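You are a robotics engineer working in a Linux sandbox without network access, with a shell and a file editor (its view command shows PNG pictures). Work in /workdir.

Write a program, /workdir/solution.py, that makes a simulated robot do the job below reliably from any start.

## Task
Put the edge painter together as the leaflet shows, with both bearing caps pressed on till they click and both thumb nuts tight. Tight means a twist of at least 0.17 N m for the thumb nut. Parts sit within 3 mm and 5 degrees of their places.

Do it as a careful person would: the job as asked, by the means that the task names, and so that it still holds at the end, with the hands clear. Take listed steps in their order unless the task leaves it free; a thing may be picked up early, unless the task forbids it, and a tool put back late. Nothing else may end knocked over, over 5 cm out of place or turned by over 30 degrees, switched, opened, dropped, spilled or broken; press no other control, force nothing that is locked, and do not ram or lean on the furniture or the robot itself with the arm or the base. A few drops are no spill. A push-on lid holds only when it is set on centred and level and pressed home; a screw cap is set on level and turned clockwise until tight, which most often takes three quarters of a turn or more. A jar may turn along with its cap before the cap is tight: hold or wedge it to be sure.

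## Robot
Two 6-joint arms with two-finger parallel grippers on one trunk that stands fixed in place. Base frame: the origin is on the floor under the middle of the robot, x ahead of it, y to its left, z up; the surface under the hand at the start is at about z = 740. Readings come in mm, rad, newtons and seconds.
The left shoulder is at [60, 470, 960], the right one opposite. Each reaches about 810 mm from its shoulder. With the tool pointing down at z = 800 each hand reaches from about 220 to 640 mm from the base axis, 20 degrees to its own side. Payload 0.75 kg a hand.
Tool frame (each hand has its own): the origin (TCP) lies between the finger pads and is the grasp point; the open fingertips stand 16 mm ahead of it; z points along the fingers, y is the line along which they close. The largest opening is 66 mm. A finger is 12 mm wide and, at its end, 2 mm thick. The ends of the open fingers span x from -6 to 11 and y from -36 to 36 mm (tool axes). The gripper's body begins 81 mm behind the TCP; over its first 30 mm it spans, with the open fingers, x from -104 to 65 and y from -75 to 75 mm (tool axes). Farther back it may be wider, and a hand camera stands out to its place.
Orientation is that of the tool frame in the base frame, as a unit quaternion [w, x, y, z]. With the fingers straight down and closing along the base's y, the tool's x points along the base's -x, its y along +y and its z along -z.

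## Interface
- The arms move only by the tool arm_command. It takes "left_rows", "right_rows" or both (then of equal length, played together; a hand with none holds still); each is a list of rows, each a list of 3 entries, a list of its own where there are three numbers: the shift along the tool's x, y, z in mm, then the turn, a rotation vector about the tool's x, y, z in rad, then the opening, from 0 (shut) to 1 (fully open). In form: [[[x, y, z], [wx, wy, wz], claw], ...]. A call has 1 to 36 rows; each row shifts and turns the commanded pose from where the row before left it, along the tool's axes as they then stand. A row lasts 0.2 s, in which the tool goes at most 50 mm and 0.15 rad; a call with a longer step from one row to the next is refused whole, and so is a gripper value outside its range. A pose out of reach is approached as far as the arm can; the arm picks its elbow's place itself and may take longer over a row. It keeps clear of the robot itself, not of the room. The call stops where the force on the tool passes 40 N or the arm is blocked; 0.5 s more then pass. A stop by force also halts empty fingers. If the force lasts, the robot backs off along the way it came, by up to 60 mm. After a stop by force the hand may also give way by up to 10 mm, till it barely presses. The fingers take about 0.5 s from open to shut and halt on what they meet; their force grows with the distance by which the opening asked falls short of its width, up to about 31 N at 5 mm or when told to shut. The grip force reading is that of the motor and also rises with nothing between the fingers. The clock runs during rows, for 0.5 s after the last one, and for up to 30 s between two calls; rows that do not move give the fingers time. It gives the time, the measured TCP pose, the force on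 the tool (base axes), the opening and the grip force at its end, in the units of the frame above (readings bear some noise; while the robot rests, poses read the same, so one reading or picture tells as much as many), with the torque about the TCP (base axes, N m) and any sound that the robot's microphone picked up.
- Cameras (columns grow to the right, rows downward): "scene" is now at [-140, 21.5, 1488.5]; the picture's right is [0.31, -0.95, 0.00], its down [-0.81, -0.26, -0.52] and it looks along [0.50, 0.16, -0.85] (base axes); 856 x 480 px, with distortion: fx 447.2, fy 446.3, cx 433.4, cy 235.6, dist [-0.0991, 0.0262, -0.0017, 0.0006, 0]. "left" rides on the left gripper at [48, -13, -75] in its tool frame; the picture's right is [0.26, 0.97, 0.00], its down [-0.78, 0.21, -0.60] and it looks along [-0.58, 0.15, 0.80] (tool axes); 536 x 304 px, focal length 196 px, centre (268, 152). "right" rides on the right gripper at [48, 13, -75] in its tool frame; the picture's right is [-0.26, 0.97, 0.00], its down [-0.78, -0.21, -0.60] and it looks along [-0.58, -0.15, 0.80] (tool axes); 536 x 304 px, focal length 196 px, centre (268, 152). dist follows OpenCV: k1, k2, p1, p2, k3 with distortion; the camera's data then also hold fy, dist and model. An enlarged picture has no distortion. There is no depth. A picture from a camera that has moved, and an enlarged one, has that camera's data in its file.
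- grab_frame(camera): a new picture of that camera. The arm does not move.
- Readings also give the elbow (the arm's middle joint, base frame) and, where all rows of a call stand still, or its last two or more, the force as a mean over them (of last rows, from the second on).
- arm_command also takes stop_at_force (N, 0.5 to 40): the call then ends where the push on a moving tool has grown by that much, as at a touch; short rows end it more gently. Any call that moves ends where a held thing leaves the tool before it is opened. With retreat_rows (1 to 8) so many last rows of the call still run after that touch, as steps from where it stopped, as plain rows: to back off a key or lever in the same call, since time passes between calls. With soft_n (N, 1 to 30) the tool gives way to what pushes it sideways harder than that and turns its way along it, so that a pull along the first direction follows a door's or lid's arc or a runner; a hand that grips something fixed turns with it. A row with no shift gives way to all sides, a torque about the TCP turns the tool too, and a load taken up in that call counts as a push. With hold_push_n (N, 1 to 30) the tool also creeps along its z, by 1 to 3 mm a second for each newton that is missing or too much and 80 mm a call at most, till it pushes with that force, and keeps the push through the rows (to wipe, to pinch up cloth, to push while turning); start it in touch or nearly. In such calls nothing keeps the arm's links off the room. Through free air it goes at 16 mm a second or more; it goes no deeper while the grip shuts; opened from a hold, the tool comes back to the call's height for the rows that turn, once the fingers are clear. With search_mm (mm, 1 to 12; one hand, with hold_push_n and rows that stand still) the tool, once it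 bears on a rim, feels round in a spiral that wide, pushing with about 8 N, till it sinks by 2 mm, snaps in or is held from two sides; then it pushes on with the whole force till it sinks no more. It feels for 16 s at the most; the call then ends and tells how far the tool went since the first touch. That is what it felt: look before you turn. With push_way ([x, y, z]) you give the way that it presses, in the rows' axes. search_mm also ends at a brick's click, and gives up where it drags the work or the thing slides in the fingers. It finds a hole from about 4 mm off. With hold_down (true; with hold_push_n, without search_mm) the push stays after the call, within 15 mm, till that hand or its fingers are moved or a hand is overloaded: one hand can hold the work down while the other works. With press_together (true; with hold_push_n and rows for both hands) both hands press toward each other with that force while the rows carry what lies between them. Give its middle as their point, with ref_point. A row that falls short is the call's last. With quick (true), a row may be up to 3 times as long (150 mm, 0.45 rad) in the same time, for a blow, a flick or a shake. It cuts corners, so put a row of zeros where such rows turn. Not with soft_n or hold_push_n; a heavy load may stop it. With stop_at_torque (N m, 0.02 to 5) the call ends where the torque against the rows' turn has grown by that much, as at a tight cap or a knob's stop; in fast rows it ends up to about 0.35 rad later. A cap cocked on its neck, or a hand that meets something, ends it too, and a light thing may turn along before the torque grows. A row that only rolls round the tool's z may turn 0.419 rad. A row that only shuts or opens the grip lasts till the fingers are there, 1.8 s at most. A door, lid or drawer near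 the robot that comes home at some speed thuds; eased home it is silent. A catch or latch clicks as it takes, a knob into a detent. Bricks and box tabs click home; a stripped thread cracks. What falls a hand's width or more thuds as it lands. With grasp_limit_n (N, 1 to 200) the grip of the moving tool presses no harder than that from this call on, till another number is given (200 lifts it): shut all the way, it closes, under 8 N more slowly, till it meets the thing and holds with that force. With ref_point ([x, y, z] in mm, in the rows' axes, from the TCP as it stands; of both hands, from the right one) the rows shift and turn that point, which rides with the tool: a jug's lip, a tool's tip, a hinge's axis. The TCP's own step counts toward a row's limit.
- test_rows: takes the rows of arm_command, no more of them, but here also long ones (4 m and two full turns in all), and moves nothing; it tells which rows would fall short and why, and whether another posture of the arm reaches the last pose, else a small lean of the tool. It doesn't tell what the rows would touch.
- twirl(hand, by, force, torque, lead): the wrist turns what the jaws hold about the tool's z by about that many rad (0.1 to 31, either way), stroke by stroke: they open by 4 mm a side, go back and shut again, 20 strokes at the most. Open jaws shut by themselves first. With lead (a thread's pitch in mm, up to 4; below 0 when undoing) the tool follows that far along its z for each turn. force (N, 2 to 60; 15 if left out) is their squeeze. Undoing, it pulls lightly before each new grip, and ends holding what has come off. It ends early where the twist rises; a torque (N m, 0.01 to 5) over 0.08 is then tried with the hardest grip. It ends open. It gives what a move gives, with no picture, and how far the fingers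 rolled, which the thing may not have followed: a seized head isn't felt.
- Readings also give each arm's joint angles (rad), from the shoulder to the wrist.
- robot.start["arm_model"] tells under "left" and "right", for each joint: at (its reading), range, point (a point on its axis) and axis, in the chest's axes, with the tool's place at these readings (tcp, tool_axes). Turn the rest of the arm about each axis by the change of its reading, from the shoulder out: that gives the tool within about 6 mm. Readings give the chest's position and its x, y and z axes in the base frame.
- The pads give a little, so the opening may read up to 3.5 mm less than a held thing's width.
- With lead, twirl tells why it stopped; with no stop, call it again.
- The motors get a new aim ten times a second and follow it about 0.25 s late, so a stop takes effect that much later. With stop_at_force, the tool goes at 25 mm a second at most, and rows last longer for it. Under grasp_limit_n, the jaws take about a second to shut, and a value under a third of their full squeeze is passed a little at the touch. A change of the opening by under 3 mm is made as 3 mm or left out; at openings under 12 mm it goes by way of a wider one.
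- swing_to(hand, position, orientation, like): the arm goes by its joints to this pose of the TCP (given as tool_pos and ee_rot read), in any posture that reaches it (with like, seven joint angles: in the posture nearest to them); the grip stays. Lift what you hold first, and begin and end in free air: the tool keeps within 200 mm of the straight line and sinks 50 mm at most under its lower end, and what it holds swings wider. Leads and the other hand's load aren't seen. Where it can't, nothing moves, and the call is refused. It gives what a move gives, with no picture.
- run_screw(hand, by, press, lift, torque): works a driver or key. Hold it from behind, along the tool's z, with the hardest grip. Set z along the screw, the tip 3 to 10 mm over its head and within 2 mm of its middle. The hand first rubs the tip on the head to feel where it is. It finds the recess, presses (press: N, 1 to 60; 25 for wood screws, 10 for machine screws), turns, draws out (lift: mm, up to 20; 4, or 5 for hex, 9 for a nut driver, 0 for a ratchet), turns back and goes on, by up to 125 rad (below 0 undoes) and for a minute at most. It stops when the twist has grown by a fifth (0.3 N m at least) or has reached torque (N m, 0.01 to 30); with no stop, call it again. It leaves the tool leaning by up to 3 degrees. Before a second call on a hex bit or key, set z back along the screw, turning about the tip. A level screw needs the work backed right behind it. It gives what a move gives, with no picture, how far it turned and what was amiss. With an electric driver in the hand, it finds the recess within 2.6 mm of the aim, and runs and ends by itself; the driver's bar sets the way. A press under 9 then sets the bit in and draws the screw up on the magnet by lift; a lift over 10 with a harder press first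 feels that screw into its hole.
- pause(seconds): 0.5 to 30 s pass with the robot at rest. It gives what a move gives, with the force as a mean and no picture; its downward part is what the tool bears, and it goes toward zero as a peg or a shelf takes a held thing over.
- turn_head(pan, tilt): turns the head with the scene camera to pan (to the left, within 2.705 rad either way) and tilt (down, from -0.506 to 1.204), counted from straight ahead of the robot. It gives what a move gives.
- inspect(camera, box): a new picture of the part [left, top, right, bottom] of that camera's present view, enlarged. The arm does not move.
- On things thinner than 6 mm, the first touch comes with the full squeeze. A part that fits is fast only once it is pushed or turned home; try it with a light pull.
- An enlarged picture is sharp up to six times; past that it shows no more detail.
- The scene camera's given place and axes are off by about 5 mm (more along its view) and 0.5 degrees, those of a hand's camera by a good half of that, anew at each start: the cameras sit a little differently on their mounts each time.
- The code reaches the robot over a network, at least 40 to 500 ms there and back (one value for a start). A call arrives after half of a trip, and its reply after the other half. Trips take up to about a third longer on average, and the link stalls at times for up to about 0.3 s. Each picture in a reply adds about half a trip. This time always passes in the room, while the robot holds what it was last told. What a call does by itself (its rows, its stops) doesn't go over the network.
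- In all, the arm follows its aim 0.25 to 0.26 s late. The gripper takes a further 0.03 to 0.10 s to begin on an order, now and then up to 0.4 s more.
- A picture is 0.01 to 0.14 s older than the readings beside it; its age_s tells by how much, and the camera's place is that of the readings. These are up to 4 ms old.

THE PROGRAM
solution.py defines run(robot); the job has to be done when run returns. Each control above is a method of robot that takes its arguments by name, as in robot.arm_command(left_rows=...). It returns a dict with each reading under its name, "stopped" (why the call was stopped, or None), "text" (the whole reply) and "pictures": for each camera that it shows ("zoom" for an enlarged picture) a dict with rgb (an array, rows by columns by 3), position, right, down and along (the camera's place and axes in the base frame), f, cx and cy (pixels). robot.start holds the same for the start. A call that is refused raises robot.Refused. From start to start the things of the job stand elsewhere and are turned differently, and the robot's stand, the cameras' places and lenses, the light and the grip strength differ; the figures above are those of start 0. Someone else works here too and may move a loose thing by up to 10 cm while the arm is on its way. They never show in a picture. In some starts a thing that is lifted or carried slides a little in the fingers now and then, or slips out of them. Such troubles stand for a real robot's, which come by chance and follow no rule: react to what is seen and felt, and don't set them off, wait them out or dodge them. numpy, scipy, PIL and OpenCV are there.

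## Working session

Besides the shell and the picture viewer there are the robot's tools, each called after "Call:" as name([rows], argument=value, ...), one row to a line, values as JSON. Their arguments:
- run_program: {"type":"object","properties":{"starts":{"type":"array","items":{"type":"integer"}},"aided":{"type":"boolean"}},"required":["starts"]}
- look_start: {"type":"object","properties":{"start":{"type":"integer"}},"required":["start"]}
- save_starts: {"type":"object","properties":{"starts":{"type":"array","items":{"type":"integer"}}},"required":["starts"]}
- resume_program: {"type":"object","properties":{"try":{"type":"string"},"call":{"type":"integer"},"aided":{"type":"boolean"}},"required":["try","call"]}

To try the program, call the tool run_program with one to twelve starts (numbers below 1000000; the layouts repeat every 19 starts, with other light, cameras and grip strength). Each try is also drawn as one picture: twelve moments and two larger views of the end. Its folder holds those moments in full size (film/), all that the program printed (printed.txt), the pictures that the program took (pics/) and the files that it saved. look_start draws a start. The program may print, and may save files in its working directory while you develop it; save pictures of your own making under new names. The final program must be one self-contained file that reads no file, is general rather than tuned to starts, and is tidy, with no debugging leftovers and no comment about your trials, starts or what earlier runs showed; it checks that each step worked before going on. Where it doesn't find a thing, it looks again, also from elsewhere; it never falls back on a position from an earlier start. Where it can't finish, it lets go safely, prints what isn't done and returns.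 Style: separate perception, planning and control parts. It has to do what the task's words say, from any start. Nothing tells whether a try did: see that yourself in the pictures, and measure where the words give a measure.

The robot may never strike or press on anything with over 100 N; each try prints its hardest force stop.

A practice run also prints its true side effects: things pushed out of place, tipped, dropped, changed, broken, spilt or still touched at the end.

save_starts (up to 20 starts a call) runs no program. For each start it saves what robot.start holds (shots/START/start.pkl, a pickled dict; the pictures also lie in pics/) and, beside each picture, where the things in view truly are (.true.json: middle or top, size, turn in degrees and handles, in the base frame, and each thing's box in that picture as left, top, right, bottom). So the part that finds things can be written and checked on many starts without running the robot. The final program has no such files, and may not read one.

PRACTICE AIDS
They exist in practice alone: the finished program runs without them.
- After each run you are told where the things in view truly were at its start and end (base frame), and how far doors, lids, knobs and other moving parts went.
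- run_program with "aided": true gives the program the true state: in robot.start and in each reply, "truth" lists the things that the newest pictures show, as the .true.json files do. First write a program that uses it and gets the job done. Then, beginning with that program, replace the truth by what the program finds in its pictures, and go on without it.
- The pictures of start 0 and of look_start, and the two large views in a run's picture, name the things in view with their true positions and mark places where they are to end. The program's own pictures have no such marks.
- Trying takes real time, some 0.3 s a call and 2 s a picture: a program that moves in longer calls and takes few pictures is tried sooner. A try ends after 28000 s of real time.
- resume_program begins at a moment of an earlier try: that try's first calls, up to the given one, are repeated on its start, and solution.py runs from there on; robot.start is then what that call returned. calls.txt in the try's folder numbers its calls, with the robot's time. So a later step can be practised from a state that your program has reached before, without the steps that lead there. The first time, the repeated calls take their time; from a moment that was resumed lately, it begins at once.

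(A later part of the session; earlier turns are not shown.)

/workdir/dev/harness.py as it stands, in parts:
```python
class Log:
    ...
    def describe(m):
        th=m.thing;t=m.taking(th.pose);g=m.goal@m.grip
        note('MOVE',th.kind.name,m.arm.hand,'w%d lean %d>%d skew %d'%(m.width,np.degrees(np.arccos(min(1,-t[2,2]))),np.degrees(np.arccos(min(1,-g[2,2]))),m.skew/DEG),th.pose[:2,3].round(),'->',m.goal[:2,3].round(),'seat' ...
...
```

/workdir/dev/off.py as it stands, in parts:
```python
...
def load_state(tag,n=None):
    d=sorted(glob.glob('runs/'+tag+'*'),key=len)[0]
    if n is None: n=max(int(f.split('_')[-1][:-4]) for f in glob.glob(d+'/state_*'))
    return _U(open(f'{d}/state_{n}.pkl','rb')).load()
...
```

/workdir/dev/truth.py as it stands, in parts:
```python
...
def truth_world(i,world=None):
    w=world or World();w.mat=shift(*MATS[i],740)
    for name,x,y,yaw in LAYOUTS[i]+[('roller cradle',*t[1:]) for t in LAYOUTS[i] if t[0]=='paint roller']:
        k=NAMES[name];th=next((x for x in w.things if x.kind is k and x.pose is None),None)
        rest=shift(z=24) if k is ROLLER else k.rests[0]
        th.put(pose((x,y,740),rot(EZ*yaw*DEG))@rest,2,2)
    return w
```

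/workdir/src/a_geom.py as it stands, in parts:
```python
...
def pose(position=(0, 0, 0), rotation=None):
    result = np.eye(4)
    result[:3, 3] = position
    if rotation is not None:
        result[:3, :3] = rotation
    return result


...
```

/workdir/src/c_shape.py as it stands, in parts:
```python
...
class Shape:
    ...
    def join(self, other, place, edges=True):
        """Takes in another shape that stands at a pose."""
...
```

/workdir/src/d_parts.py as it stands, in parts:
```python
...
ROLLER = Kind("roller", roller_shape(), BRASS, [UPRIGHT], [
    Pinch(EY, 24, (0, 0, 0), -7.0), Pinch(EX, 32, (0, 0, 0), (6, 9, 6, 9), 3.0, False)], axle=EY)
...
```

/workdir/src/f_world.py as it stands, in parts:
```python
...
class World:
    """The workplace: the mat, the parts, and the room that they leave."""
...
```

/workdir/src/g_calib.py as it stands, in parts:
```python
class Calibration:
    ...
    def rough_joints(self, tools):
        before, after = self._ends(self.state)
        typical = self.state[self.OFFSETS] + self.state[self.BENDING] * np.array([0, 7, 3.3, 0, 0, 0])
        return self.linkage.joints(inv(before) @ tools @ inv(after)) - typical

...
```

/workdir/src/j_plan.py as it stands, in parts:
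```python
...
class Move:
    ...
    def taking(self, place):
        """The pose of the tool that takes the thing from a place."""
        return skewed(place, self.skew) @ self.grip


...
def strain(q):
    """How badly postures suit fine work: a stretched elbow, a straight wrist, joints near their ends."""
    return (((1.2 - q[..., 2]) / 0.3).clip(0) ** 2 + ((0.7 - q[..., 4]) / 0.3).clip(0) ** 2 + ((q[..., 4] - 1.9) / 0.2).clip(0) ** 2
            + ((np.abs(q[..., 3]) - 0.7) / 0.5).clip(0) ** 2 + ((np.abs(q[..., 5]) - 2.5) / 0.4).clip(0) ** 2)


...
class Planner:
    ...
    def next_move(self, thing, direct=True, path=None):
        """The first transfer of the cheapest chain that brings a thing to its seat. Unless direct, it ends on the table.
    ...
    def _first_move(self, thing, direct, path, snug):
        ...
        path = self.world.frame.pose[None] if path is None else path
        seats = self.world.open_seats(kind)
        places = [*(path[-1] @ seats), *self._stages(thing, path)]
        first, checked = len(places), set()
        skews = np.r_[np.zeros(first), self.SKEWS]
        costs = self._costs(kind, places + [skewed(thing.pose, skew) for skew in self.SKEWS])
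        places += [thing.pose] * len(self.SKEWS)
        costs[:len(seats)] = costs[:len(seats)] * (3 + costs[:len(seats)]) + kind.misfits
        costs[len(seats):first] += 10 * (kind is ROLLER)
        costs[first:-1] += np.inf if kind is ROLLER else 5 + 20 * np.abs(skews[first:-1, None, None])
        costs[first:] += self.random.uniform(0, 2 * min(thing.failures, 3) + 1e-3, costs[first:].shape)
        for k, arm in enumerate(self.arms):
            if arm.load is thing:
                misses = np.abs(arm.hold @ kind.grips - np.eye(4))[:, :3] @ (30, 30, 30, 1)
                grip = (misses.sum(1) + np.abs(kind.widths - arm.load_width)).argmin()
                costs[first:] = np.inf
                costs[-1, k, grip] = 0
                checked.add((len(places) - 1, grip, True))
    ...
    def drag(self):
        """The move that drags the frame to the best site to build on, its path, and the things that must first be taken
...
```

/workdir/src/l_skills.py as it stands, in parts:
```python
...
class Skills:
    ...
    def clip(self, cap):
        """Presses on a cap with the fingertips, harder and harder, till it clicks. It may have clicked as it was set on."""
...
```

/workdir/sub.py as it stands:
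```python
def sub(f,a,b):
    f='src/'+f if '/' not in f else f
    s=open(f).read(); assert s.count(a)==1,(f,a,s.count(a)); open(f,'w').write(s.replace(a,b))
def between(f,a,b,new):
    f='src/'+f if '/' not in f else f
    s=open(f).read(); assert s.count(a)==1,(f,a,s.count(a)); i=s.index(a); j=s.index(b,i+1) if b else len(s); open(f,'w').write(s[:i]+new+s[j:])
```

```bash
cd /workdir; cat src/l_skills.py src/m_job.py
```

```text
# ======================================================================== control: skills

class Skills:
    """What the hands can do. One arm works at a time, while the other is parked."""
    SEATED = 2.6  # the height over its seat above which a part has not gone in
    HOLE_SHADE, PRESS_GAP = 0.85, 14.0
    LONG_STROKE, SHORT_STROKE = 5.3, 1.5
    NUT_GAP, NUT_DEPTH, NUT_CLEAR, NUT_PUSH = 31.0, 3.0, 16.0, 9.0
    NUT_CAUGHT, NUT_DOWN = 4.6, 2.4  # heights over its seat below which a nut has caught the thread, and is on the deck
    TIGHT, FIRM = 0.18, 0.24  # N m

    def __init__(self, robot, world):
        self.world = world
        self.arms = [Arm(robot, world, hand) for hand in ("left", "right")]
        self.sight, self.planner = Sight(robot, world), Planner(world, self.arms)

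    def park(self, but=None):
        for arm in self.arms:
            if arm is not but:
                arm.park()

    def _go(self, arm, tool, gap=None):
        self.park(but=arm)
        if arm.load is None:
            arm.claw = (gap or Gripper.WIDEST) / Gripper.WIDEST
        arm.travel(tool)

    def withdraw(self):
        """Backs the arms out of whatever they were doing. What they carry stays in the fingers."""
        for arm in self.arms:
            if arm.aim is not None and not arm.parked:
                with contextlib.suppress(Trouble):
                    arm.relax()
                with contextlib.suppress(Trouble):
                    if arm.load is None:
                        arm.open_to(arm.gap + 6)
                    arm.slide(arm.tool() @ shift(z=-30) if arm.load is None else shift(z=30) @ arm.tool(), free=False)

    def calibrate(self, arm):
        """Finds the camera's place on the hand, and from a few views of the mat how the arm truly stands."""
        for count in range(4):
            self._go(arm, self.planner.calibration_view(arm, count == 0))
            for gap in (30, Gripper.WIDEST) * (count < 2):
                arm.open_to(gap)
                self.sight.find_mount(arm)
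            self.sight.look(arm, apply(arm.tool() @ arm.mount, corners((-60, -40, 200), (60, 40, 200))))
        arm.calibrated = True

    def _view(self, thing, point, distance, facing=EZ):
        """Brings a free hand's camera to look at a point; gives its arm, or None if no hand gets there."""
        arm, tool, _ = self.planner.view(thing, point, distance, facing)
        if arm:
            self._go(arm, tool)
        return arm

    def sweep(self):
        """Searches the workplace with the hands' cameras till no thing is lost."""
        for y, x in itertools.product((0, -140, 140, -280, 260), (-160, -20, 120)):
            point = apply(self.world.mat, (x, y, 0))
            arm = self.world.lost() and self._view(None, point, 260)
            if arm:
                with contextlib.suppress(Trouble):
                    self.sight.look(arm, point + corners((-70, -70, 0), (70, 70, 0)))
                    self.sight.seek_nearby()

    def examine(self, thing):
        """Makes sure on which side a thing lies, and which way a cap's holes face."""
        point, sides = thing.pose[:3, 3], [unit(side * thing.pose[:3, 2] + 0.3 * EZ) for side in (1, -1)]
        facing = min(sides, key=lambda side: self.planner.view(thing, point, 200, side)[2]) if thing.kind is CAP else EZ
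        arm = self._view(thing, point, 200, facing)
        if arm is None:
            raise Trouble("no camera gets a view of the " + thing.kind.name)
        self.sight.rest_of(arm, thing)
        if thing.kind is CAP:
            flips = [UPRIGHT, turn(EY, np.pi)]
            shades = [self.sight.hole_shade(thing.pose @ flip) for flip in flips]
            for k, flip in enumerate(flips):
                face = -(thing.pose @ flip)[:3, 2]
                if shades[k] is None and (shades[1 - k] or 1) > self.HOLE_SHADE and face[2] > -0.5:
                    self.sight.look_at(self._view(thing, point, 200, unit(face + 0.3 * EZ)) or arm, thing)
                    shades[k] = self.sight.hole_shade(thing.pose @ flip)
            thing.pose = thing.pose @ flips[np.argmin([shade or self.HOLE_SHADE for shade in shades])]
        thing.examined = True

    def _take_hold(self, move):
        arm, thing = move.arm, move.thing
        self._go(arm, move.taking(thing.pose) @ shift(z=-50), move.wide)
        self.sight.look_at(arm, thing)
        arm.poise(move.taking(thing.pose), 6.0)
        self.sight.look_at(arm, thing)
        target, planned = move.taking(thing.pose), inv(move.grip)
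        arm.settle(target, 1.0)
        if not arm.shut_on(move.width):
            raise Trouble("the fingers missed the " + thing.kind.name)
        miss = offset(inv(arm.tool()) @ target @ planned, planned)
        arm.take(thing, move.width, nudged(planned, miss * (1, 0, 1, 0, 1, 0)))

    def _let_go(self, move):
        move.arm.release(move.parting)
        move.arm.slide(move.arm.tool() @ shift(z=-35))

    def transfer(self, move):
        """Takes a thing, unless it is in the hand already, and brings it to the move's goal."""
        arm = move.arm
        if arm.load is None:
            self._take_hold(move)
            self.sight.watch_load(arm, lifted=False)
            arm.slide(shift(z=35) @ arm.tool(), free=False)
        if move.seat is None:
            self._set_down(move)
        else:
            self._insert(move)

    def _set_down(self, move):
        arm, thing = move.arm, move.thing

        def tool(height):
            axes = (move.goal @ move.grip)[:3, :3]
            return pose(move.goal[:3, 3] + height * EZ - axes @ arm.hold[:3, 3], axes)

        self._go(arm, tool(22))
        with contextlib.suppress(Trouble):
            self.sight.watch_load(arm)
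        arm.poise(tool(0), 6.0)
        arm.line_up(tool(0), 6.0, 10, 1.5)
        if arm.lower(tool(0)[2, 3], 0.7 * arm.LIGHT_PUSH) > 7:
            raise Trouble("something is in the way of the " + thing.kind.name)
        note("release", offset(arm.tool(), tool(0)))
        arm.relax()
        thing.put(move.goal, 2, 2)
        self._let_go(move)
        self.sight.look_at(arm, thing)
        note("put down", offset(thing.pose, move.goal))

    def drag(self, move):
        """Slides the frame over the table, since it is too heavy to lift."""
        arm, frame = move.arm, move.thing
        self._take_hold(move)
        try:
            arm.drag(move.goal @ inv(frame.pose) @ arm.tool())
            arm.relax()
        finally:
            step = offset(arm.tool() @ arm.hold, frame.pose)
            frame.put(nudged(frame.pose, step * (1, 1, 0, 0, 0, 1)), 2, 2)
            self._let_go(move)
        self.sight.look_at(arm, frame)
        note("dragged", offset(frame.pose, move.goal))

    def _insert(self, move):
        """Lines the thing in hand up with its seat and lowers it home; tries again from wherever it catches."""
        arm, thing, frame = move.arm, move.thing, self.world.frame
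        level, end = ENTRY[thing.kind], REST_HEIGHT.get(thing.kind, 0.0)
        radii = (1.9,) if thing.kind is WIPER else (1.9, 3.0, 4.0)  # wider circles of the wiper would drag the trough along

        def tool(height):
            return shift(z=height) @ frame.pose @ move.seat @ inv(arm.hold)

        def height():
            return arm.tool()[2, 3] - tool(0)[2, 3]

        def watch():
            self.sight.watch_load(arm)
            self.sight.confirm(frame)
            if thing.kind is not ROLLER and norm(rotvec(arm.hold @ move.grip)) > 9 * DEG:
                raise Trouble("the %s has turned in the fingers" % thing.kind.name)

        def sinks(touch, depth):
            """Bears lightly on the thing at the height touch, and feels round till it has sunk below depth."""
            arm.lower(tool(touch)[2, 3], arm.LIGHT_PUSH)
            note("lowered", thing.kind.name, offset(arm.tool(), tool(touch)))
            for radius in radii:
                if height() > depth:
                    arm.rub(tool(touch), radius, tool(depth)[2, 3])
                    note("rubbed", offset(arm.tool(), tool(touch)))
            return height() <= depth

        self._go(arm, tool(level + 24))
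        watch()
        for aside in ((0, 0, 0), (-1, 0.4, 0), (1, -0.4, 0), (0, 0, 0)):
            arm.poise(tool(level), 7.0)
            watch()
            arm.line_up(pose(frame.pose[:3, :3] @ aside) @ tool(level), 7.0, thing.kind.radius, 0.55)
            if sinks(level, level - 2.2):
                if height() > end + 5:
                    arm.slide(tool(end + 2), 5.0, False)
                if sinks(end, end + self.SEATED):
                    break
        else:
            raise Trouble("the %s does not go into its place" % thing.kind.name)
        arm.relax()
        thing.seat, thing.clicked = shift(z=end) @ move.seat, False
        self._let_go(move)

    def check_seat(self, thing):
        """Looks whether a thing sits on its seat, also from elsewhere. If not, it and what it carries count as loose or lost."""
        frame, arm = self.world.frame, next((arm for arm in self.arms if not arm.parked), None)
        for side in range(3):
            if side or arm is None:
                arm = self._view(frame, (frame.pose @ thing.seat)[:3, 3], 160, unit(EZ + rot(EZ * 2.1 * side)[0] * 0.6))
            place = arm and self.sight.seat_error(arm, thing)
            if place is not None and thing.kind.sits(place, thing.seat):
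                if thing.kind is TROUGH:
                    thing.seat = shift(np.clip(place[0, 3], -1, 1) - thing.seat[0, 3]) @ thing.seat
                return
        if thing.kind is NUT and place is not None and NUT.sits(place, shift(z=-THREAD_LENGTH) @ thing.seat):
            place = place @ OVERTURNED  # it slides down the stud if it is upside down
        for part in (self.world.wiper, thing) if thing.kind is TROUGH else (thing,):
            if part.seat is not None:
                part.unseat(None if place is None else frame.pose @ place @ inv(thing.seat) @ part.seat)
        raise Trouble("the %s does not sit in its place" % thing.kind.name)

    def clip(self, cap):
        """Presses on a cap with the fingertips, harder and harder, till it clicks. It may have clicked as it was set on."""
        frame, home = self.world.frame, shift(z=SEATS[CAP][0][2, 3] - cap.seat[2, 3]) @ cap.seat
        arm, grip = self.planner.presser(home)

        def tool(height):
            return shift(z=height) @ frame.pose @ grip

        self._go(arm, tool(24), self.PRESS_GAP)
        self.sight.look_at(arm, frame)
        arm.poise(tool(REST_HEIGHT[CAP]), 6.0)
        self.sight.look_at(arm, frame)
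        arm.line_up(tool(REST_HEIGHT[CAP]), 6.0, 10, 0.9)
        arm.lower(tool(REST_HEIGHT[CAP])[2, 3], arm.LIGHT_PUSH)
        cap.clicked |= self.world.heard("snap")
        for force in (14, 20, 25)[:2 if cap.clicked else 3]:
            miss = offset(arm.tool(), tool(0))
            note("pressing", force, miss, cap.clicked)
            if miss[2] < -3 or norm(miss[:2]) > 5:
                raise Trouble("the fingers have slid off the bearing cap")
            arm.press(force)
            if self.world.heard("snap"):
                cap.seat, cap.clicked = home, True
                break
        note("pressed", cap.clicked, offset(arm.tool(), tool(0)))
        arm.relax()
        arm.slide(arm.tool() @ shift(z=-35))
        if not cap.clicked:
            raise Trouble("the bearing cap does not click")

    def _over_nut(self, arm, nut, aside, roll):
        """The pose in which the upright hand holds a nut, aside of its TCP, with its last joint at the reading roll."""
        centre = (self.world.frame.pose @ nut.seat)[:3, 3]
        return upright(arm, centre + (Gripper.TIP[2] - self.NUT_DEPTH) * EZ, roll) @ shift(-aside)

    def _nut_height(self, arm, nut, roll):
        """Turns the open hand back, clear of the deck, and measures how high the nut stands over its seat."""
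        home = SEATS[NUT][0][2, 3]
        arm.relax()
        arm.open_to(self.NUT_GAP)
        if arm.tool()[2, 3] < self._over_nut(arm, nut, 0.0, roll)[2, 3] - 2:
            arm.poise(arm.tool(), 5.0)
        arm.roll(arm.linkage.side * (arm.q[5] - roll), pace=0.4, rest=1)
        place = self.sight.seat_error(arm, nut)
        if place is None or norm(place[:2, 3] - nut.seat[:2, 3]) > 3:
            raise Trouble("the thumb nut is not on its stud")
        nut.seat = shift(z=np.clip(place[2, 3], home, home + THREAD_LENGTH + 1) - nut.seat[2, 3]) @ nut.seat
        return nut.seat[2, 3] - home

    def _grip_nut(self, arm, nut, aside, roll):
        """Takes hold of a nut on its stud. Fingers that are not well round it first line up above it."""
        target = self._over_nut(arm, nut, aside, roll)
        miss = offset(arm.tool(), target)
        if norm(miss[:2]) > 5 or miss[2] > 7:
            arm.poise(target, self.NUT_CLEAR)
            arm.line_up(target, self.NUT_CLEAR, 12, 1.0)
            if arm.lower(target[2, 3]) > 7:
                raise Trouble("the fingers do not get round the thumb nut")
        arm.line_up(target, 0.0, 12, 0.9)
        if abs(arm.tool()[2, 3] - target[2, 3]) > 2.2:
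            arm.poise(target, 5.0)
            arm.settle(target, 0.9)
        arm.relax()
        note("at nut", offset(arm.tool(), target), nut.seat[2, 3] - SEATS[NUT][0][2, 3], miss)
        if not arm.shut_on(NUT.widths[0]):
            raise Trouble("the fingers missed the thumb nut on its stud")

    def screw(self, nut):
        """Runs a nut down its stud stroke by stroke, till it is on the deck and resists with the twist asked for.

        The strokes in which it may get tight are short, and hold it with the very middle of the fingertips.
        """
        arm = self.planner.turner((self.world.frame.pose @ nut.seat)[:3, 3])
        start, stopped, stops = arm.linkage.side * self.LONG_STROKE / 2, False, 0
        self._go(arm, shift(z=25) @ self._over_nut(arm, nut, 2.0, start), self.NUT_GAP)
        self.sight.look_at(arm, self.world.frame)
        for _ in range(20):
            height = self._nut_height(arm, nut, start)
            free_turn = 0 if stopped else 2 * np.pi * (height - 0.5) / THREAD_PITCH
            aside, angle = (2.0, min(free_turn, self.LONG_STROKE)) if free_turn > 2 else (3.5, self.SHORT_STROKE)
            self._grip_nut(arm, nut, aside, start)
            if height > self.NUT_CAUGHT:
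                arm.press(self.NUT_PUSH)
            stopped = arm.roll(angle, aside, stop_at_torque=self.TIGHT)
            note("stroke", angle, stopped, arm.q[5], arm.gap)
            stops += stopped and height < self.NUT_DOWN
            if stops == 2:
                break
            nut.seat = shift(z=-min(height, THREAD_PITCH * angle / (2 * np.pi)) * (not stopped)) @ nut.seat
        if not stops:
            raise Trouble("the thumb nut does not get tight")
        for _ in range(2):
            self._nut_height(arm, nut, start)
            self._grip_nut(arm, nut, 3.5, start)
            stopped = arm.roll(1.0, 3.5, stop_at_torque=self.FIRM)
            note("firmed", stopped, arm.q[5], arm.gap)
            if stopped:
                break
        arm.open_to(self.NUT_GAP)
        arm.slide(arm.tool() @ shift(z=-30))


# ======================================================================== the job

class Job:
    """The leaflet's steps in their order. After any trouble the arms back out, and the step begins anew with a look round."""
    HEAD_POSES = ((0.0, 0.85), (0.15, 0.95), (-0.15, 0.75))
    PATIENCE = 20

    def __init__(self, robot):
        self.robot, self.world = robot, World()
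        self.skills = Skills(robot, self.world)
        self.sight, self.planner = self.skills.sight, self.skills.planner
        world = self.world
        self.parts = [world.frame, world.trough, world.wiper, world.roller, *world.caps, world.deck, *world.nuts]
        self.head_poses = itertools.cycle(self.HEAD_POSES)

    def _look_round(self, needed):
        """Brings the world up to date, and makes sure that the needed things are found."""
        self.skills.park()
        if self.world.mat is None:
            pan, tilt = next(self.head_poses)
            self.robot.turn_head(pan=pan, tilt=tilt)
        self.sight.survey()
        for arm in self.skills.arms:
            if not arm.calibrated:
                self.skills.calibrate(arm)
        if any(thing in needed for thing in self.world.lost()):
            self.skills.sweep()
        for thing in self.world.lost():
            if thing in needed:
                raise Trouble("the %s is nowhere to be seen" % thing.kind.name)

    def _bring_frame(self):
        """Clears the frame's way and drags it to where the arms can build on it."""
        for _ in range(8):
            move, path, in_way = self.planner.drag()
            if move is None:
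                return
            if not in_way:
                self.skills.drag(move)
            elif in_way[0].examined:
                self.skills.transfer(self.planner.next_move(in_way[0], False, path))
            else:
                self.skills.examine(in_way[0])

    def _free_hands(self, direct=False):
        """Puts down what a hand still holds; if direct, on its seat."""
        for arm in self.skills.arms:
            if arm.load is not None:
                if self.world.frame.pose is None:
                    self._look_round([self.world.frame])
                self.skills.transfer(self.planner.next_move(arm.load, direct))

    def _prepare(self, frame):
        self._free_hands()
        self._look_round(self.world.things if frame.failures < 2 else [frame])
        self._bring_frame()

    def _bare_trough(self):
        """Takes the wiper off a trough that has left its place."""
        trough, wiper = self.world.trough, self.world.wiper
        if trough.loose and wiper.loose and WIPER.shape.clearance(TROUGH.shape, inv(wiper.pose) @ trough.pose) < 2:
            self.skills.transfer(self.planner.next_move(wiper, False))

    def _install(self, thing):
        trough = self.world.trough
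        if thing.held:
            self._free_hands(direct=thing.failures % 2 == 1)
        else:
            self._free_hands()
            self._look_round([self.world.frame, thing, self.world.wiper])
        if thing.kind is WIPER and thing.failures:
            self.skills.check_seat(trough)
        self._bare_trough()
        for _ in range(6):
            if thing.seat is None:
                if not thing.examined:
                    self.skills.examine(thing)
                self.skills.transfer(self.planner.next_move(thing))
        if thing.seat is None:
            raise Trouble("the %s does not get to its place" % thing.kind.name)
        if thing.kind is WIPER:
            self.skills.check_seat(trough)
        self.skills.check_seat(thing)
        if thing.kind is CAP:
            self.skills.clip(thing)
            self.skills.check_seat(thing)
        if thing.kind is NUT:
            self.skills.screw(thing)

    def _recover(self, thing, trouble):
        """Backs out after a trouble. If the same has gone wrong twice running, the thing is sought anew."""
        print("Trouble:", trouble)
        note("TROUBLE", trouble)
        if trouble == thing.last_trouble and thing.loose:
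            thing.miss()
        thing.last_trouble, thing.failures = trouble, thing.failures + 1
        self.skills.withdraw()

    def unfinished(self):
        """The parts that are not done, in the leaflet's order. After a pop the caps have to be pressed again."""
        if self.world.heard("pop"):
            for cap in self.world.caps:
                cap.done, cap.failures = False, cap.failures + 1
        return [thing for thing in self.parts if not thing.done]

    def assemble(self):
        while self.unfinished():
            thing = self.unfinished()[0]
            if thing.failures >= self.PATIENCE:
                raise Trouble("too much went wrong with the " + thing.kind.name)
            try:
                (self._prepare if thing.kind is FRAME else self._install)(thing)
                thing.done = True
            except Trouble as trouble:
                self._recover(thing, str(trouble))

    def leave(self):
        """Puts down what a hand still holds, and takes the hands clear."""
        with contextlib.suppress(Trouble):
            self._free_hands()
        for arm in self.skills.arms:
            with contextlib.suppress(Trouble):
                arm.park()


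def run(robot):
    job = Job(robot)
    try:
        job.assemble()
    except Trouble as trouble:
        print("Giving up:", trouble)
    job.leave()
    missing = [thing.kind.name for thing in job.unfinished()]
    print("Not done: " + ", ".join(missing) if missing else "The edge painter is put together.")
```

```bash
cd /workdir; grep -n -E "TROUBLE|found|at seat|seated" runs/052_start161/notes.txt | cut -c1-190 | sed -n 1,110p
```

```text
4:5 found frame [527.9   14.42 740.  ] [-0.  0.  1.]
23:5 found cradle [560.16 160.9  740.01] [0. 0. 1.]
24:5 found roller [560.16 160.9  764.01] [0. 0. 1.]
27:5 found deck [ 486.83 -174.65  739.99] [ 0. -0.  1.]
46:5 found trough [609.48  71.21 740.02] [-0. -0.  1.]
55:5 found wiper [627.86 -95.3  740.01] [ 0. -0.  1.]
60:5 found thumb nut [425.45  68.4  746.99] [0. 0. 1.]
65:5 found thumb nut [352.2   -5.52 746.98] [ 0. -0.  1.]
85:5 found bearing cap [ 339.79 -111.88  744.97] [ 0.  1. -0.]
105:5 found bearing cap [ 331.46 -204.37  744.97] [-0.  1. -0.]
178:153 TROUBLE the trough slipped out of the fingers
225:219 seated trough [0.1 0.2 0.3 | -0.2 -0.1 -0.3] 0.83 416
265:286 seated trough [0.2 -0.1 0.1 | 0.2 -0.0 -1.1] 0.82 228
268:288 seated wiper [0.1 0.4 -0.2 | -0.2 -0.1 0.1] 0.86 168
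281:309 TROUBLE the roller slipped out of the fingers
284:316    at seat roller [0.0 0.3 0.1 | 1.9 1.1 -2.2] 0.57 144 0.45
286:316 found roller False False
288:319    at seat roller [0.0 0.0 0.0 | 0.0 0.0 0.0] 0.00 0 -0.30
289:319 found roller False False
290:319    at seat roller [0.3 -0.7 0.3 | 1.0 0.6 -0.3] 0.47 65 0.36
291:319 found roller False False
293:322    at seat roller [1.8 0.7 -0.6 | -2.0 -2.0 -2.9] 0.49 68 0.47
294:322 found roller False False
295:322    at seat roller [-0.0 1.4 -0.7 | 1.9 0.9 1.5] 0.58 120 0.52
296:322 found roller False False
298:325    at seat roller [0.0 0.0 0.0 | 0.0 0.0 0.0] 0.00 0 -0.30
299:325 found roller False False
300:325    at seat roller [0.0 0.0 0.0 | 0.0 0.0 0.0] 0.00 0 -0.30
301:325 found roller False False
303:328    at seat roller [0.0 0.0 0.0 | 0.0 0.0 0.0] 0.00 0 -0.30
304:328 found roller False False
305:328    at seat roller [0.0 0.0 0.0 | 0.0 0.0 0.0] 0.00 0 -0.30
306:328 found roller False False
308:332    at seat roller [0.0 0.0 0.0 | 0.0 0.0 0.0] 0.00 0 -0.30
309:332 found roller False False
310:332    at seat roller [0.0 0.0 0.0 | 0.0 0.0 0.0] 0.00 0 -0.30
311:332 found roller False False
313:337    at seat roller [0.0 0.0 0.0 | 0.0 0.0 0.0] 0.00 0 -0.30
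314:337 found roller False False
315:337    at seat roller [-0.0 0.1 0.4 | -0.5 -0.3 0.4] 0.75 103 0.54
320:337 found roller [387.36 172.92 756.08] [0. 0. 1.]
324:342 TROUBLE the roller is not where it was
326:349    at seat roller [1.3 0.7 1.1 | 0.8 0.4 1.3] 0.60 146 0.49
328:349 found roller False False
330:352    at seat roller [0.0 0.0 0.0 | 0.0 0.0 0.0] 0.00 0 -0.30
331:352 found roller False False
332:352    at seat roller [0.0 0.0 0.0 | 0.0 0.0 0.0] 0.00 0 -0.30
333:352 found roller False False
335:355    at seat roller [-1.3 -0.3 -0.0 | 1.8 1.4 2.6] 0.57 112 0.47
336:355 found roller False False
337:355    at seat roller [-0.5 0.1 -0.0 | 0.9 0.7 -0.5] 0.64 162 0.48
340:355 found roller False False
342:358    at seat roller [0.0 0.0 0.0 | 0.0 0.0 0.0] 0.00 0 -0.30
343:358 found roller False False
344:358    at seat roller [0.0 -0.9 -0.1 | 0.2 -0.3 0.2] 0.61 167 0.40
345:358 found roller False False
347:361    at seat roller [0.0 0.0 0.0 | 0.0 0.0 0.0] 0.00 0 -0.30
348:361 found roller False False
349:361    at seat roller [0.0 0.0 0.0 | 0.0 0.0 0.0] 0.00 0 -0.30
350:361 found roller False False
352:364    at seat roller [0.0 0.0 0.0 | 0.0 0.0 0.0] 0.00 0 -0.30
353:364 found roller False False
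354:364    at seat roller [1.1 0.5 1.0 | -1.1 -0.6 0.3] 0.62 87 0.50
355:364 found roller False False
357:369    at seat roller [0.0 0.0 0.0 | 0.0 0.0 0.0] 0.00 0 -0.30
358:369 found roller False False
359:369    at seat roller [0.0 0.0 0.0 | 0.0 0.0 0.0] 0.00 0 -0.30
362:369 found roller False False
364:372    at seat roller [0.1 -1.1 -0.7 | 1.2 0.7 -0.2] 0.64 45 0.44
365:372 found roller False False
366:372    at seat roller [0.7 0.3 0.1 | -0.0 -0.1 2.4] 0.71 149 0.53
369:372 found roller False False
371:377    at seat roller [-0.0 -0.8 0.5 | -2.0 -1.1 1.1] 0.45 141 0.27
372:377 found roller False False
373:377    at seat roller [-0.8 -0.7 0.5 | 0.5 0.4 0.7] 0.60 138 0.36
376:377 found roller False False
378:380    at seat roller [0.0 0.0 0.0 | 0.0 0.0 0.0] 0.00 0 -0.30
379:380 found roller False False
380:380    at seat roller [0.0 0.0 0.0 | 0.0 0.0 0.0] 0.00 0 -0.30
381:380 found roller False False
383:385    at seat roller [0.0 0.0 0.0 | 0.0 0.0 0.0] 0.00 0 -0.30
384:385 found roller False False
385:385    at seat roller [0.0 0.0 0.0 | 0.0 0.0 0.0] 0.00 0 -0.30
386:385 found roller False False
388:388    at seat roller [0.0 0.0 0.0 | 0.0 0.0 0.0] 0.00 0 -0.30
389:388 found roller False False
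390:388    at seat roller [0.0 0.0 0.0 | 0.0 0.0 0.0] 0.00 0 -0.30
391:388 found roller False False
393:391    at seat roller [0.0 0.0 0.0 | 0.0 0.0 0.0] 0.00 0 -0.30
394:391 found roller False False
395:391    at seat roller [0.0 0.0 0.0 | 0.0 0.0 0.0] 0.00 0 -0.30
396:391 found roller False False
398:396    at seat roller [0.0 0.0 0.0 | 0.0 0.0 0.0] 0.00 0 -0.30
399:396 found roller False False
400:396    at seat roller [-0.1 0.4 -0.2 | -0.2 -0.1 0.5] 0.48 39 0.14
402:396 found roller False False
404:399    at seat roller [0.0 0.0 0.0 | 0.0 0.0 0.0] 0.00 0 -0.30
405:399 found roller False False
406:399    at seat roller [-0.6 -0.4 0.6 | 0.2 0.2 0.0] 0.57 138 0.42
407:399 found roller False False
409:402    at seat roller [0.0 0.0 0.0 | 0.0 0.0 0.0] 0.00 0 -0.30
414:402 found roller False False
415:402    at seat roller [0.0 0.0 0.0 | 0.0 0.0 0.0] 0.00 0 -0.30
416:402 found roller False False
417:402 TROUBLE the roller is nowhere to be seen
419:409    at seat roller [0.3 0.4 0.3 | 2.5 1.5 -1.9] 0.58 146 0.47
421:409 found roller False False
423:412    at seat roller [-0.8 0.9 -0.6 | -1.7 -1.0 -0.2] 0.56 23 0.18
424:412 found roller False False
425:412    at seat roller [1.0 0.4 0.5 | -0.1 -0.1 0.1] 0.48 152 0.34
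```

```bash
cd /workdir; cat src/f_world.py; sed -n 1,241p src/d_parts.py | grep -v "^\s*$" | sed -n 1,75p
```

```text
# ======================================================================== perception: what is where

class Trouble(Exception):
    """A step did not work."""


class Thing:
    """One part. It is loose on the table, in a hand, seated on the frame at the pose seat, or lost and without a pose."""

    def __init__(self, kind):
        self.kind, self.pose, self.covariance, self.former = kind, None, None, None
        self.seat, self.held, self.clicked, self.done = None, False, False, False
        self.seen, self.examined = False, False
        self.empty_places, self.failures, self.last_trouble = [], 0, None

    def put(self, place, millimetres, degrees):
        """Notes that it stands at a pose, as surely as the figures say."""
        self.pose, self.covariance = place, spread((millimetres, millimetres, 0.1), (0.1, 0.1, degrees))

    def likeliest(self, place):
        """Of the poses that look like this one, that which is turned least from how it last stood."""
        last = next(known for known in (self.pose, self.former, place) if known is not None)
        return min((place @ twin for twin in self.kind.twins), key=lambda option: norm(offset(option, last)[3:]))

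    def lose(self):
        self.former, self.pose = self.pose, None

    def unseat(self, place):
        """Counts it as loose at about this pose, or as lost if there is none."""
        self.seat, self.done, self.pose, self.covariance = None, False, place, spread(1.5, 2.5)

    def miss(self):
        """Counts it as lost, and its place as one where a look from afar is not to be trusted."""
        self.empty_places.append(self.pose[:3, 3])
        self.lose()

    @property
    def loose(self):
        return self.pose is not None and self.seat is None and not self.held


class World:
    """The workplace: the mat, the parts, and the room that they leave."""
    TABLE = 740.0
    ABOVE_ALL = TABLE + 92
    LEAFLET_LINES = (170, 182, 194, 206, 218)  # how far behind the mat's middle the leaflets may stand, the wariest guess first

    def __init__(self):
        self.mat, self.leaflet_line, self.sounds = None, self.LEAFLET_LINES[0], ""
        self.frame, self.cradle, self.roller = Thing(FRAME), Thing(CRADLE), Thing(ROLLER)
        self.deck, self.trough, self.wiper = Thing(DECK), Thing(TROUGH), Thing(WIPER)
        self.caps, self.nuts = [Thing(CAP), Thing(CAP)], [Thing(NUT), Thing(NUT)]
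        self.things = [self.frame, self.cradle, self.roller, self.deck, self.trough, self.wiper, *self.nuts, *self.caps]

    def assembly(self, without=None):
        """The frame with what is seated on it, as one shape."""
        shape = Shape(FRAME.shape.spacing).join(FRAME.shape, np.eye(4))
        for thing in self.things:
            if thing.seat is not None and thing is not without:
                shape.join(thing.kind.shape, thing.seat)
        return shape

    def open_seats(self, kind):
        """The poses on the frame that a thing of this kind may still take."""
        taken = [thing.seat[:3, 3] for thing in self.things if thing.kind is kind and thing.seat is not None]
        spins = [np.eye(4)] if kind.axle is None else [turn(kind.axle, k * np.pi / 24) for k in range(-6, 7)]
        carrier = shift(self.trough.seat[0, 3] if kind is WIPER and self.trough.seat is not None else 0)
        seats = [seat for seat in SEATS[kind] if all(norm(seat[:2, 3] - other[:2]) > 5 for other in taken)]
        return np.array([carrier @ seat @ twin @ spin for seat in seats for twin in kind.twins if twin[2, 2] > 0 for spin in spins])

    def heard(self, sound):
        """Whether the microphone has picked up a sound since this was last asked."""
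        there, self.sounds = sound in self.sounds, self.sounds.replace(sound, "")
        return there

    def lost(self):
        return [thing for thing in self.things if thing.pose is None and thing.seat is None]

    def standing(self, without=None):
        """The things that stand on the table, each with its shape."""
        return [(thing, self.assembly(without) if thing is self.frame else thing.kind.shape)
                for thing in self.things if thing.loose and thing is not without]

    def room(self, points):
        """How far each point keeps from the table, the robot's base plate, the leaflets and the neighbours' work."""
        x, y, z = np.moveaxis(apply(inv(self.mat), points), -1, 0)
        plate = np.maximum(points[..., 0] - 195, points[..., 2] - 850)
        return np.minimum.reduce([z, plate, 0.8 * (self.leaflet_line + 0.72 * z - x), np.maximum(302 - y, z - 32),
                                  np.maximum(y + 351, z - 35), np.maximum(y + 395, z - 62)])

    def clearance(self, shape, place, standing):
        """The room that a shape at a pose has among the standing things."""
        return min([shape.clearance(other, inv(place) @ thing.pose) for thing, other in standing], default=np.inf)
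def bearing_posts(shape, half, inner, outer, foot, top, slot):
    """Two posts across the y axis, each with a slot for the roller's axle that ends at the height slot."""
    outline = [(foot, -half), (top, -half), (top, -3.5), (slot, -3.5), (slot, 3.5), (top, 3.5), (top, half), (foot, half)]
    for near, far in ((inner, outer), (-outer, -inner)):
        shape.prism(outline, 1, near, far, 0.5)
        shape.block((-half, near, 0), (half, far, slot), 0.4)
        for side in (1, -1):
            shape.block((3.5 * side, near, 0), (half * side, far, top), 0.4)
def frame_shape():
    shape = Shape(2.0)
    shape.box((-80, -42, 0), (80, 42, 12), 1.0, (0.6, 1, 1))
    bearing_posts(shape, 15, 18.5, 28.5, 12, 45.5, 35.5)
    for k in (1, -1):
        for x in (9, -9):
            shape.cylinder((x, 23.5 * k, 45.5), (x, 23.5 * k, 52), 1.5, (0, 0.4, 0.3), 1.0)
        shape.cylinder((62 * k, 28 * k, 12), (62 * k, 28 * k, 50), 8, (0.3, 1, 1.5))
        shape.cylinder((62 * k, 28 * k, 50), (62 * k, 28 * k, 65), 2.9, (0, 1, 0.5), 1.5)
        shape.box((31 * k - 2, -15, 12), (31 * k + 2, 15, 16), 0.3, (0.3, 0.5, 1))
    return shape
def trough_shape():
    shape = Shape(1.5)
    shape.prism([(-28, -18), (28, -18), (28, 18), (-28, 18)], 2, 0, 22, 1.0, corner=3)
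    shape.prism([(-25, -15), (-25, 15), (25, 15), (25, -15)], 2, 0, 22, 0.8, (0, 0, 1), 1.5)
    for k in (1, -1):
        shape.block((25 * k, -16, 0), (28 * k, 16, 22), 0.6)
        shape.block((-26, 15 * k, 0), (26, 18 * k, 22), 0.6)
    shape.block((-26, -16, 0), (26, 16, 3), 0.6)
    return shape
def wiper_shape():
    shape = Shape(1.0)
    shape.prism([(0, -8.5), (22, -8.5), (22, 8.5), (0, 8.5), (0, 2), (9, 2), (9, -2), (0, -2)], 1, -14.5, 14.5, 0.4)
    shape.block((-8.5, -14.5, 9), (8.5, 14.5, 22), 0.35)
    for k in (1, -1):
        shape.block((2 * k, -14.5, 0), (8.5 * k, 14.5, 22), 0.35)
    return shape
def roller_shape():
    shape = Shape(1.5)
    shape.cylinder((0, -12, 0), (0, 12, 0), 16.1, rounding=1.0)
    for k in (1, -1):
        shape.cylinder((0, 12 * k, 0), (0, 17.2 * k, 0), 4, (0.5, 1, 0.5), 0.5)
        shape.cylinder((0, 17.2 * k, 0), (0, 28 * k, 0), 2.95, (0, 1, 1), 0.3)
    return shape
def cradle_shape():
    shape = Shape(1.5)
    shape.box((-25, -30, 0), (25, 30, 4.7), 0.8, (0.6, 1, 1))
    bearing_posts(shape, 12, 20, 28.2, 4.7, 27.7, 21)
    return shape
def cap_shape():
    shape = Shape(0.8)
    shape.box((-15, -5, -6), (15, 5, 6), 0.3, corner=2)
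    for x in (9, -9):
        shape.ring(np.array([x, 0, -6]), -EZ, 2.4, True, 0.4)
    return shape
def deck_shape():
    shape = Shape(2.0)
    for k in (1, -1):
        outline = k * np.array([(30, -17, 0), (76.3, -17, 0), (76.3, 40.8, 0), (48, 40.8, 0), (48, 17, 0), (30, 17, 0)])
        for a, b in zip(outline, outline[1:]):
            out = unit(np.cross(b - a, EZ))
            shape.edge(a + 3 * EZ, b + 3 * EZ, EZ, out, trim=3)
            shape.edge(a, b, -EZ, out, weight=0.3, trim=3)
        shape.edge((14.2 * k, -13, 3), (14.2 * k, 13, 3), EZ, -k * EX)
        shape.ring(np.array([62 * k, 28 * k, 3]), EZ, 3.2, True, 1.5)
        shape.block((14.2 * k, -17, 0), (76.3 * k, 17, 3))
        shape.block((48 * k, 0, 0), (76.3 * k, 40.8 * k, 3))
        shape.box((-30, 15.35 * k - 1.65, 0), (30, 15.35 * k + 1.65, 16.7), 0.4, (0.3, 1, 1))
    return shape
def nut_shape():
    shape = Shape(0.8)
    shape.cylinder((0, 0, -7), (0, 0, 7), 10.8)
    for k in (1, -1):
        shape.ring(7 * k * EZ, k * EZ, 3.3, True)
    return shape
def mat_shape(whole):
    """The cutting mat of this workplace, about its middle, and the two mats beside it.
```

```bash
cd /workdir; ls -t dev | head -40; cat t.sh; cat dev/slips.py; grep -ln "next_move" dev/*.py
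```

```text
slips.py
x50.py
x49.py
x48.py
x47.py
ws.py
harness.py
x41.py
x40.py
t74.py
t73.py
t72.py
t71.py
t70.py
t66.py
x34.py
t65.py
t64.py
t63.py
cp.py
t62.py
t61.py
t60.py
x33.py
x32.py
x31.py
t31.py
t30.py
off.py
pics.py
nut.py
lg.py
x30.py
t24.py
t23.py
x3.py
x2.py
t22.py
t21.py
t20.py
#!/bin/bash
cat src/[a-k]_*.py dev/truth.py "$@" > /tmp/run_$$.py; python3 /tmp/run_$$.py $ARGS
import glob,pickle,re,numpy as np
for d in sorted(glob.glob('runs/0[345]*_start*')):
    if d[5:8] in('043','044','045','053','051','049'): continue
    try: notes=open(d+'/notes.txt').read();log=pickle.load(open(d+'/log.pkl','rb'))
    except: continue
    for m in re.finditer(r'(?m)^(\d+) TROUBLE the (.*) slipped',notes):
        n0,name=int(m.group(1)),m.group(2)
        mv=[l for l in notes[:m.start()].splitlines() if ' MOVE ' in l][-1]
        hand='left' if 'left' in mv else 'right'
        pos=[r[hand+'_tool_pos'] for n,_,k,r in log if n==n0][0]
        before=[[t['centre'] for t in r['truth'] if name in t['name'] and 'cradle' not in t['name']] for n,_,k,r in log if n<n0-1 and r.get('truth')]
        old=[c for b in before[-60:] for c in b]
        new=None
        for n,nm,k,r in log:
            if n>n0+3 and r.get('truth') and nm in('grab_frame','inspect'):
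                c=[(t['centre'],t['tilt']) for t in r['truth'] if name in t['name'] and 'cradle' not in t['name'] and min(np.linalg.norm(np.subtract(t['centre'],o)) for o in old)>1.5]
                if c: new=c[0];break
        print(d[5:],name,re.search(r'w\d+ lean \S+',mv).group(0),np.round(pos),new and (np.round(np.subtract(new[0],pos))[:2],new[0][2],new[1]))
        if 'cap' in name and new:
            from scipy.spatial.transform import Rotation
            rr=[r for n,_,k,r in log if n==n0][0];q=rr[hand+'_ee_rot'];R=Rotation.from_quat([*q[1:],q[0]]).as_matrix()
            p0=[r[hand+'_tool_pos'] for n,nm,k,r in log if n<n0-1 and nm=='arm_command'][-1]
            print('   @@',d[5:],re.search(r'w\d+ lean \S+',mv).group(0),'z',R[:,2].round(2),'x',R[:,0].round(2),'went',np.round(np.subtract(new[0],pos))[:2],'hand came',np.round(np.subtract(pos,p0)))
dev/m2.py
dev/t14.py
dev/t23.py
dev/t63.py
dev/t64.py
dev/t65.py
dev/t72.py
dev/t73.py
dev/t74.py
```

```bash
cd /workdir; python3 dev/slips.py | cut -c1-200; cat dev/t74.py; cat dev/t72.py
```

```text
030_start9 bearing cap w30 lean 52>37 [ 460. -364. 1027.] (array([-1114.,  -202.]), 5.0, 90)
   @@ 030_start9 w30 lean 52>37 z [ 0.15 -0.06 -0.99] x [-0.51 -0.86 -0.03] went [-1114.  -202.] hand came [  41. -455.  197.]
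032_start40 bearing cap w12 lean 15>14 [480. -64. 851.] (array([ 8., -6.]), 745.0, 90)
   @@ 032_start40 w12 lean 15>14 z [ 0.1   0.2  -0.97] x [0.09 0.97 0.21] went [ 8. -6.] hand came [-12. -10.  58.]
032_start40 deck w34 lean 30>30 [ 528. -245.  797.] (array([ 8., 23.]), 748.0, 0)
032_start44 thumb nut w22 lean 15>15 [228. -44. 792.] (array([-2.,  2.]), 747.0, 0)
035_start46 bearing cap w30 lean 0>0 [394. 255. 793.] (array([ 4., -4.]), 745.0, 90)
   @@ 035_start46 w30 lean 0>0 z [-0.06  0.01 -1.  ] x [-0.89  0.44  0.06] went [ 4. -4.] hand came [ 0. -0. 36.]
035_start47 thumb nut w22 lean 0>0 [365. 206. 850.] (array([ -4., -31.]), 747.0, 180)
035_start54 thumb nut w22 lean 14>14 [368. -80. 796.] (array([ 7., -0.]), 747.0, 0)
035_start57 roller w24 lean 0>0 [357. 271. 822.] (array([-1.,  1.]), 764.0, 9)
036_start47 thumb nut w22 lean 0>0 [355.   2. 801.] (array([-16.,  -6.]), 747.0, 0)
037_start58 bearing cap w30 lean 0>0 [480. 332. 784.] (array([ 1., -3.]), 745.0, 90)
   @@ 037_start58 w30 lean 0>0 z [ 0.03 -0.06 -1.  ] x [ 0.04 -1.    0.06] went [ 1. -3.] hand came [-16. 152.  -9.]
037_start58 thumb nut w22 lean 0>0 [297.  16. 848.] (array([-14.,   6.]), 751.0, 90)
037_start58 thumb nut w22 lean 0>0 [316. -13. 794.] (array([ 8., -1.]), 747.0, 180)
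037_start58 thumb nut w22 lean 10>7 [335. -16. 784.] (array([ 2., 34.]), 747.0, 0)
037_start58 thumb nut w22 lean 52>37 [276. -84. 809.] (array([-20., -22.]), 751.0, 90)
037_start61 bearing cap w30 lean 4>7 [ 355. -176.  841.] (array([ -1., -30.]), 758.0, 0)
   @@ 037_start61 w30 lean 4>7 z [-0.02 -0.07 -1.  ] x [-0.03  1.   -0.07] went [ -1. -30.] hand came [ 3.  2. 26.]
037_start71 thumb nut w22 lean 0>0 [368.  64. 850.] (array([-9., 14.]), 747.0, 180)
037_start71 thumb nut w22 lean 0>0 [ 326. -165.  855.] (array([-5., -6.]), 747.0, 0)
037_start71 thumb nut w22 lean 0>0 [ 330. -152.  856.] (array([ 39., -21.]), 747.0, 180)
037_start71 thumb nut w22 lean 52>37 [ 460. -193.  791.] (array([20., -3.]), 747.0, 0)
037_start71 thumb nut w22 lean 7>7 [ 424. -171.  796.] (array([  4., -11.]), 747.0, 0)
037_start72 wiper w17 lean 0>0 [358.  79. 860.] (array([-27.,   1.]), 751.0, 0)
037_start72 roller w24 lean 0>0 [406. 138. 880.] (array([ 1., 24.]), 764.0, 7)
037_start74 deck w34 lean 14>14 [ 532. -116.  855.] (array([27., -4.]), 748.0, 0)
040_start75 bearing cap w30 lean 37>52 [ 381. -192.  865.] (array([  42., -114.]), 746.0, 0)
   @@ 040_start75 w30 lean 37>52 z [ 0.47 -0.54 -0.7 ] x [-0.88 -0.26 -0.39] went [  42. -114.] hand came [-0. -3. 76.]
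040_start85 thumb nut w22 lean 0>0 [428.  77. 794.] (array([ 8., -4.]), 747.0, 0)
040_start85 thumb nut w22 lean 0>0 [380. 228. 794.] (array([-3.,  6.]), 747.0, 0)
041_start103 bearing cap w30 lean 0>0 [387. 245. 847.] (array([ 0., -4.]), 745.0, 90)
   @@ 041_start103 w30 lean 0>0 z [-0.07  0.02 -1.  ] x [-0.1   0.99  0.02] went [ 0. -4.] hand came [ -9. -10.  52.]
041_start104 trough w56 lean 22>22 [541.  69. 864.] (array([-113.,   19.]), 817.0, 1)
041_start104 bearing cap w30 lean 52>37 [344. -89. 787.] (array([ 1., -5.]), 746.0, 180)
   @@ 041_start104 w30 lean 52>37 z [ 0.02  0.63 -0.78] x [0.03 0.77 0.63] went [ 1. -5.] hand came [  5.  -7. -73.]
041_start87 thumb nut w22 lean 0>0 [347.  32. 851.] (array([-21.,  34.]), 747.0, 180)
041_start89 bearing cap w30 lean 52>37 [472. 263. 786.] (array([ -8., -35.]), 745.0, 90)
   @@ 041_start89 w30 lean 52>37 z [ 0.05  0.63 -0.78] x [0.04 0.77 0.63] went [ -8. -35.] hand came [98. 35.  2.]
046_start137 thumb nut w22 lean 0>0 [339. -20. 854.] (array([1., 1.]), 747.0, 0)
046_start138 roller w24 lean 0>0 [440. 174. 869.] (array([-103., -168.]), 808.0, 2)
046_start144 roller w24 lean 0>0 [440. 169. 873.] (array([70., 66.]), 810.0, 9)
050_start182 thumb nut w22 lean 0>0 [270.  15. 793.] (array([-1.,  2.]), 747.0, 0)
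052_start155 roller w24 lean 0>0 [286. 230. 825.] (array([ 132., -134.]), 809.0, 17)
052_start155 bearing cap w30 lean 0>0 [401. 222. 779.] (array([15., -3.]), 745.0, 90)
   @@ 052_start155 w30 lean 0>0 z [-0.01 -0.02 -1.  ] x [-0.69 -0.73  0.03] went [15. -3.] hand came [112. 132. -13.]
052_start155 bearing cap w30 lean 52>37 [420. 226. 863.] (array([-60., -31.]), 745.0, 90)
   @@ 052_start155 w30 lean 52>37 z [-0.57 -0.51 -0.65] x [ 0.15  0.71 -0.69] went [-60. -31.] hand came [-8. -3. 68.]
052_start157 bearing cap w30 lean 37>52 [ 301. -157.  848.] (array([-200.,  152.]), 145.0, 90)
   @@ 052_start157 w30 lean 37>52 z [-0.43  0.26 -0.87] x [-0.61  0.62  0.49] went [-200.  152.] hand came [ 10. -18.  56.]
052_start159 bearing cap w30 lean 37>52 [410. 176. 782.] (array([-22., -15.]), 745.0, 90)
   @@ 052_start159 w30 lean 37>52 z [-0.55 -0.58 -0.6 ] x [ 0.4   0.45 -0.8 ] went [-22. -15.] hand came [-30. -36.  -5.]
052_start159 bearing cap w30 lean 52>37 [504. 181. 841.] (array([-68.,  23.]), 745.0, 90)
   @@ 052_start159 w30 lean 52>37 z [ 0.4   0.42 -0.82] x [0.53 0.62 0.58] went [-68.  23.] hand came [92. 27. 46.]
052_start161 trough w36 lean 14>15 [439. -31. 801.] (array([-0., -1.]), 772.0, 1)
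052_start161 roller w24 lean 7>0 [424. 105. 872.] (array([-2.,  3.]), 785.0, 17)
052_start201 deck w34 lean 15>14 [373. -52. 803.] (array([23.,  6.]), 748.0, 0)
job=load_state('037_start60',323);p=job.planner
for i in range(19):
    w=truth_world(i);p.world=w
    for a in p.arms: a.world=w
    m,path,way=p.drag();out=[]
    if m is not None:
        for t in way: t.pose=p.next_move(t,False,path).goal
        w.frame.pose=m.goal
    for th in [w.trough,w.wiper,w.roller,*w.caps,w.deck,*w.nuts]:
        s=[]
        for _ in range(6):
            m=p.next_move(th);v=[int(np.degrees(np.arccos(-(t@m.arm.mount)[2,2]))) for t in (m.taking(th.pose),m.goal@m.grip)]
            s.append(describe(m).split(' q')[0].split()[1]+('(%d,%d)'%tuple(v) if max(v)>60 else ''))
            th.pose=m.goal
            if m.seat is not None: th.seat=m.seat;break
        th.done=True;out.append(th.kind.name.split()[-1][:3]+' '+' '.join(s))
    print(i,' | '.join(out))
for k in (TROUGH,WIPER,CAP,NUT,ROLLER,DECK): print(k.name,[s[2].round(1).tolist() for s in k.stages])
for tag,n in (('037_start60',323),('037_start62',205)):
    job=load_state(tag,n);w=job.world;p=job.planner
    th=job.unfinished()[0]
    print(th.kind is CAP, len(th.kind.stages))
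    print(describe(p.next_move(th)))
```

```bash
cd /workdir; cat > dev/t80.py <<'E'
import sys
job=load_state('052_start161',5) if 0 else load_state('037_start60',323);p=job.planner
tot=0;xs=[];ah=[];st=[]
for i in range(19):
    w=truth_world(i);p.world=w
    for a in p.arms: a.world=w
    m,path,way=p.drag();out=[]
    if m is not None:
        for t in way:
            t.pose=p.next_move(t,False,path).goal; xs.append(t.pose[0,3])
        w.frame.pose=m.goal
    for th in [w.trough,w.wiper,w.roller,*w.caps,w.deck,*w.nuts]:
        s=[]
        for _ in range(6):
            m=p.next_move(th);tot+=1
            for t in (m.taking(th.pose),m.goal@m.grip):
                ah.append(t[0,3]+200*t[0,2]); st.append(float(strain(m.arm.calibration.rough_joints(t))))
            s.append(describe(m).split(' q')[0].split()[1]+('@%d'%m.goal[0,3] if m.seat is None else ''))
            th.pose=m.goal
            if m.seat is not None: th.seat=m.seat;break
            xs.append(m.goal[0,3])
        th.done=True;out.append(th.kind.name.split()[-1][:3]+' '+' '.join(s))
    if len(sys.argv)>1: print(i,' | '.join(out))
print('moves',tot,'stages',len(xs),np.percentile(xs,[0,10,25,50,75]).round(),'ahead',np.sort(ah)[:12].round(),'strain',np.mean(st).round(2),np.percentile(st,[90,99]).round(2))
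E
time ./t.sh dev/t80.py
cp -r src old/src_053pre
python3 - <<'E'
from sub import *
sub('src/j_plan.py',"""        costs[len(seats):first] += 10 * (kind is ROLLER)
""","""        to_edge = np.array(places)[len(seats):first, 0, 3] - World.NEAR_EDGE
        costs[len(seats):first] += 10 * (kind is ROLLER) + ((190 - to_edge[:, None, None]) / 40).clip(0) ** 2
""")
sub('src/f_world.py',"""    TABLE = 740.0
""","""    TABLE, NEAR_EDGE = 740.0, 180.0
""")
E
time ./t.sh dev/t80.py
```

```text
Traceback (most recent call last):
  File "/tmp/run_13973.py", line 1894, in <module>
    job=load_state('052_start161',5) if 0 else load_state('037_start60',323);p=job.planner
                                               ^^^^^^^^^^
NameError: name 'load_state' is not defined

real	0m0.739s
user	0m0.765s
sys	0m0.067s
Traceback (most recent call last):
  File "/tmp/run_13980.py", line 1895, in <module>
    job=load_state('052_start161',5) if 0 else load_state('037_start60',323);p=job.planner
                                               ^^^^^^^^^^
NameError: name 'load_state' is not defined

real	0m0.633s
user	0m0.748s
sys	0m0.050s
```

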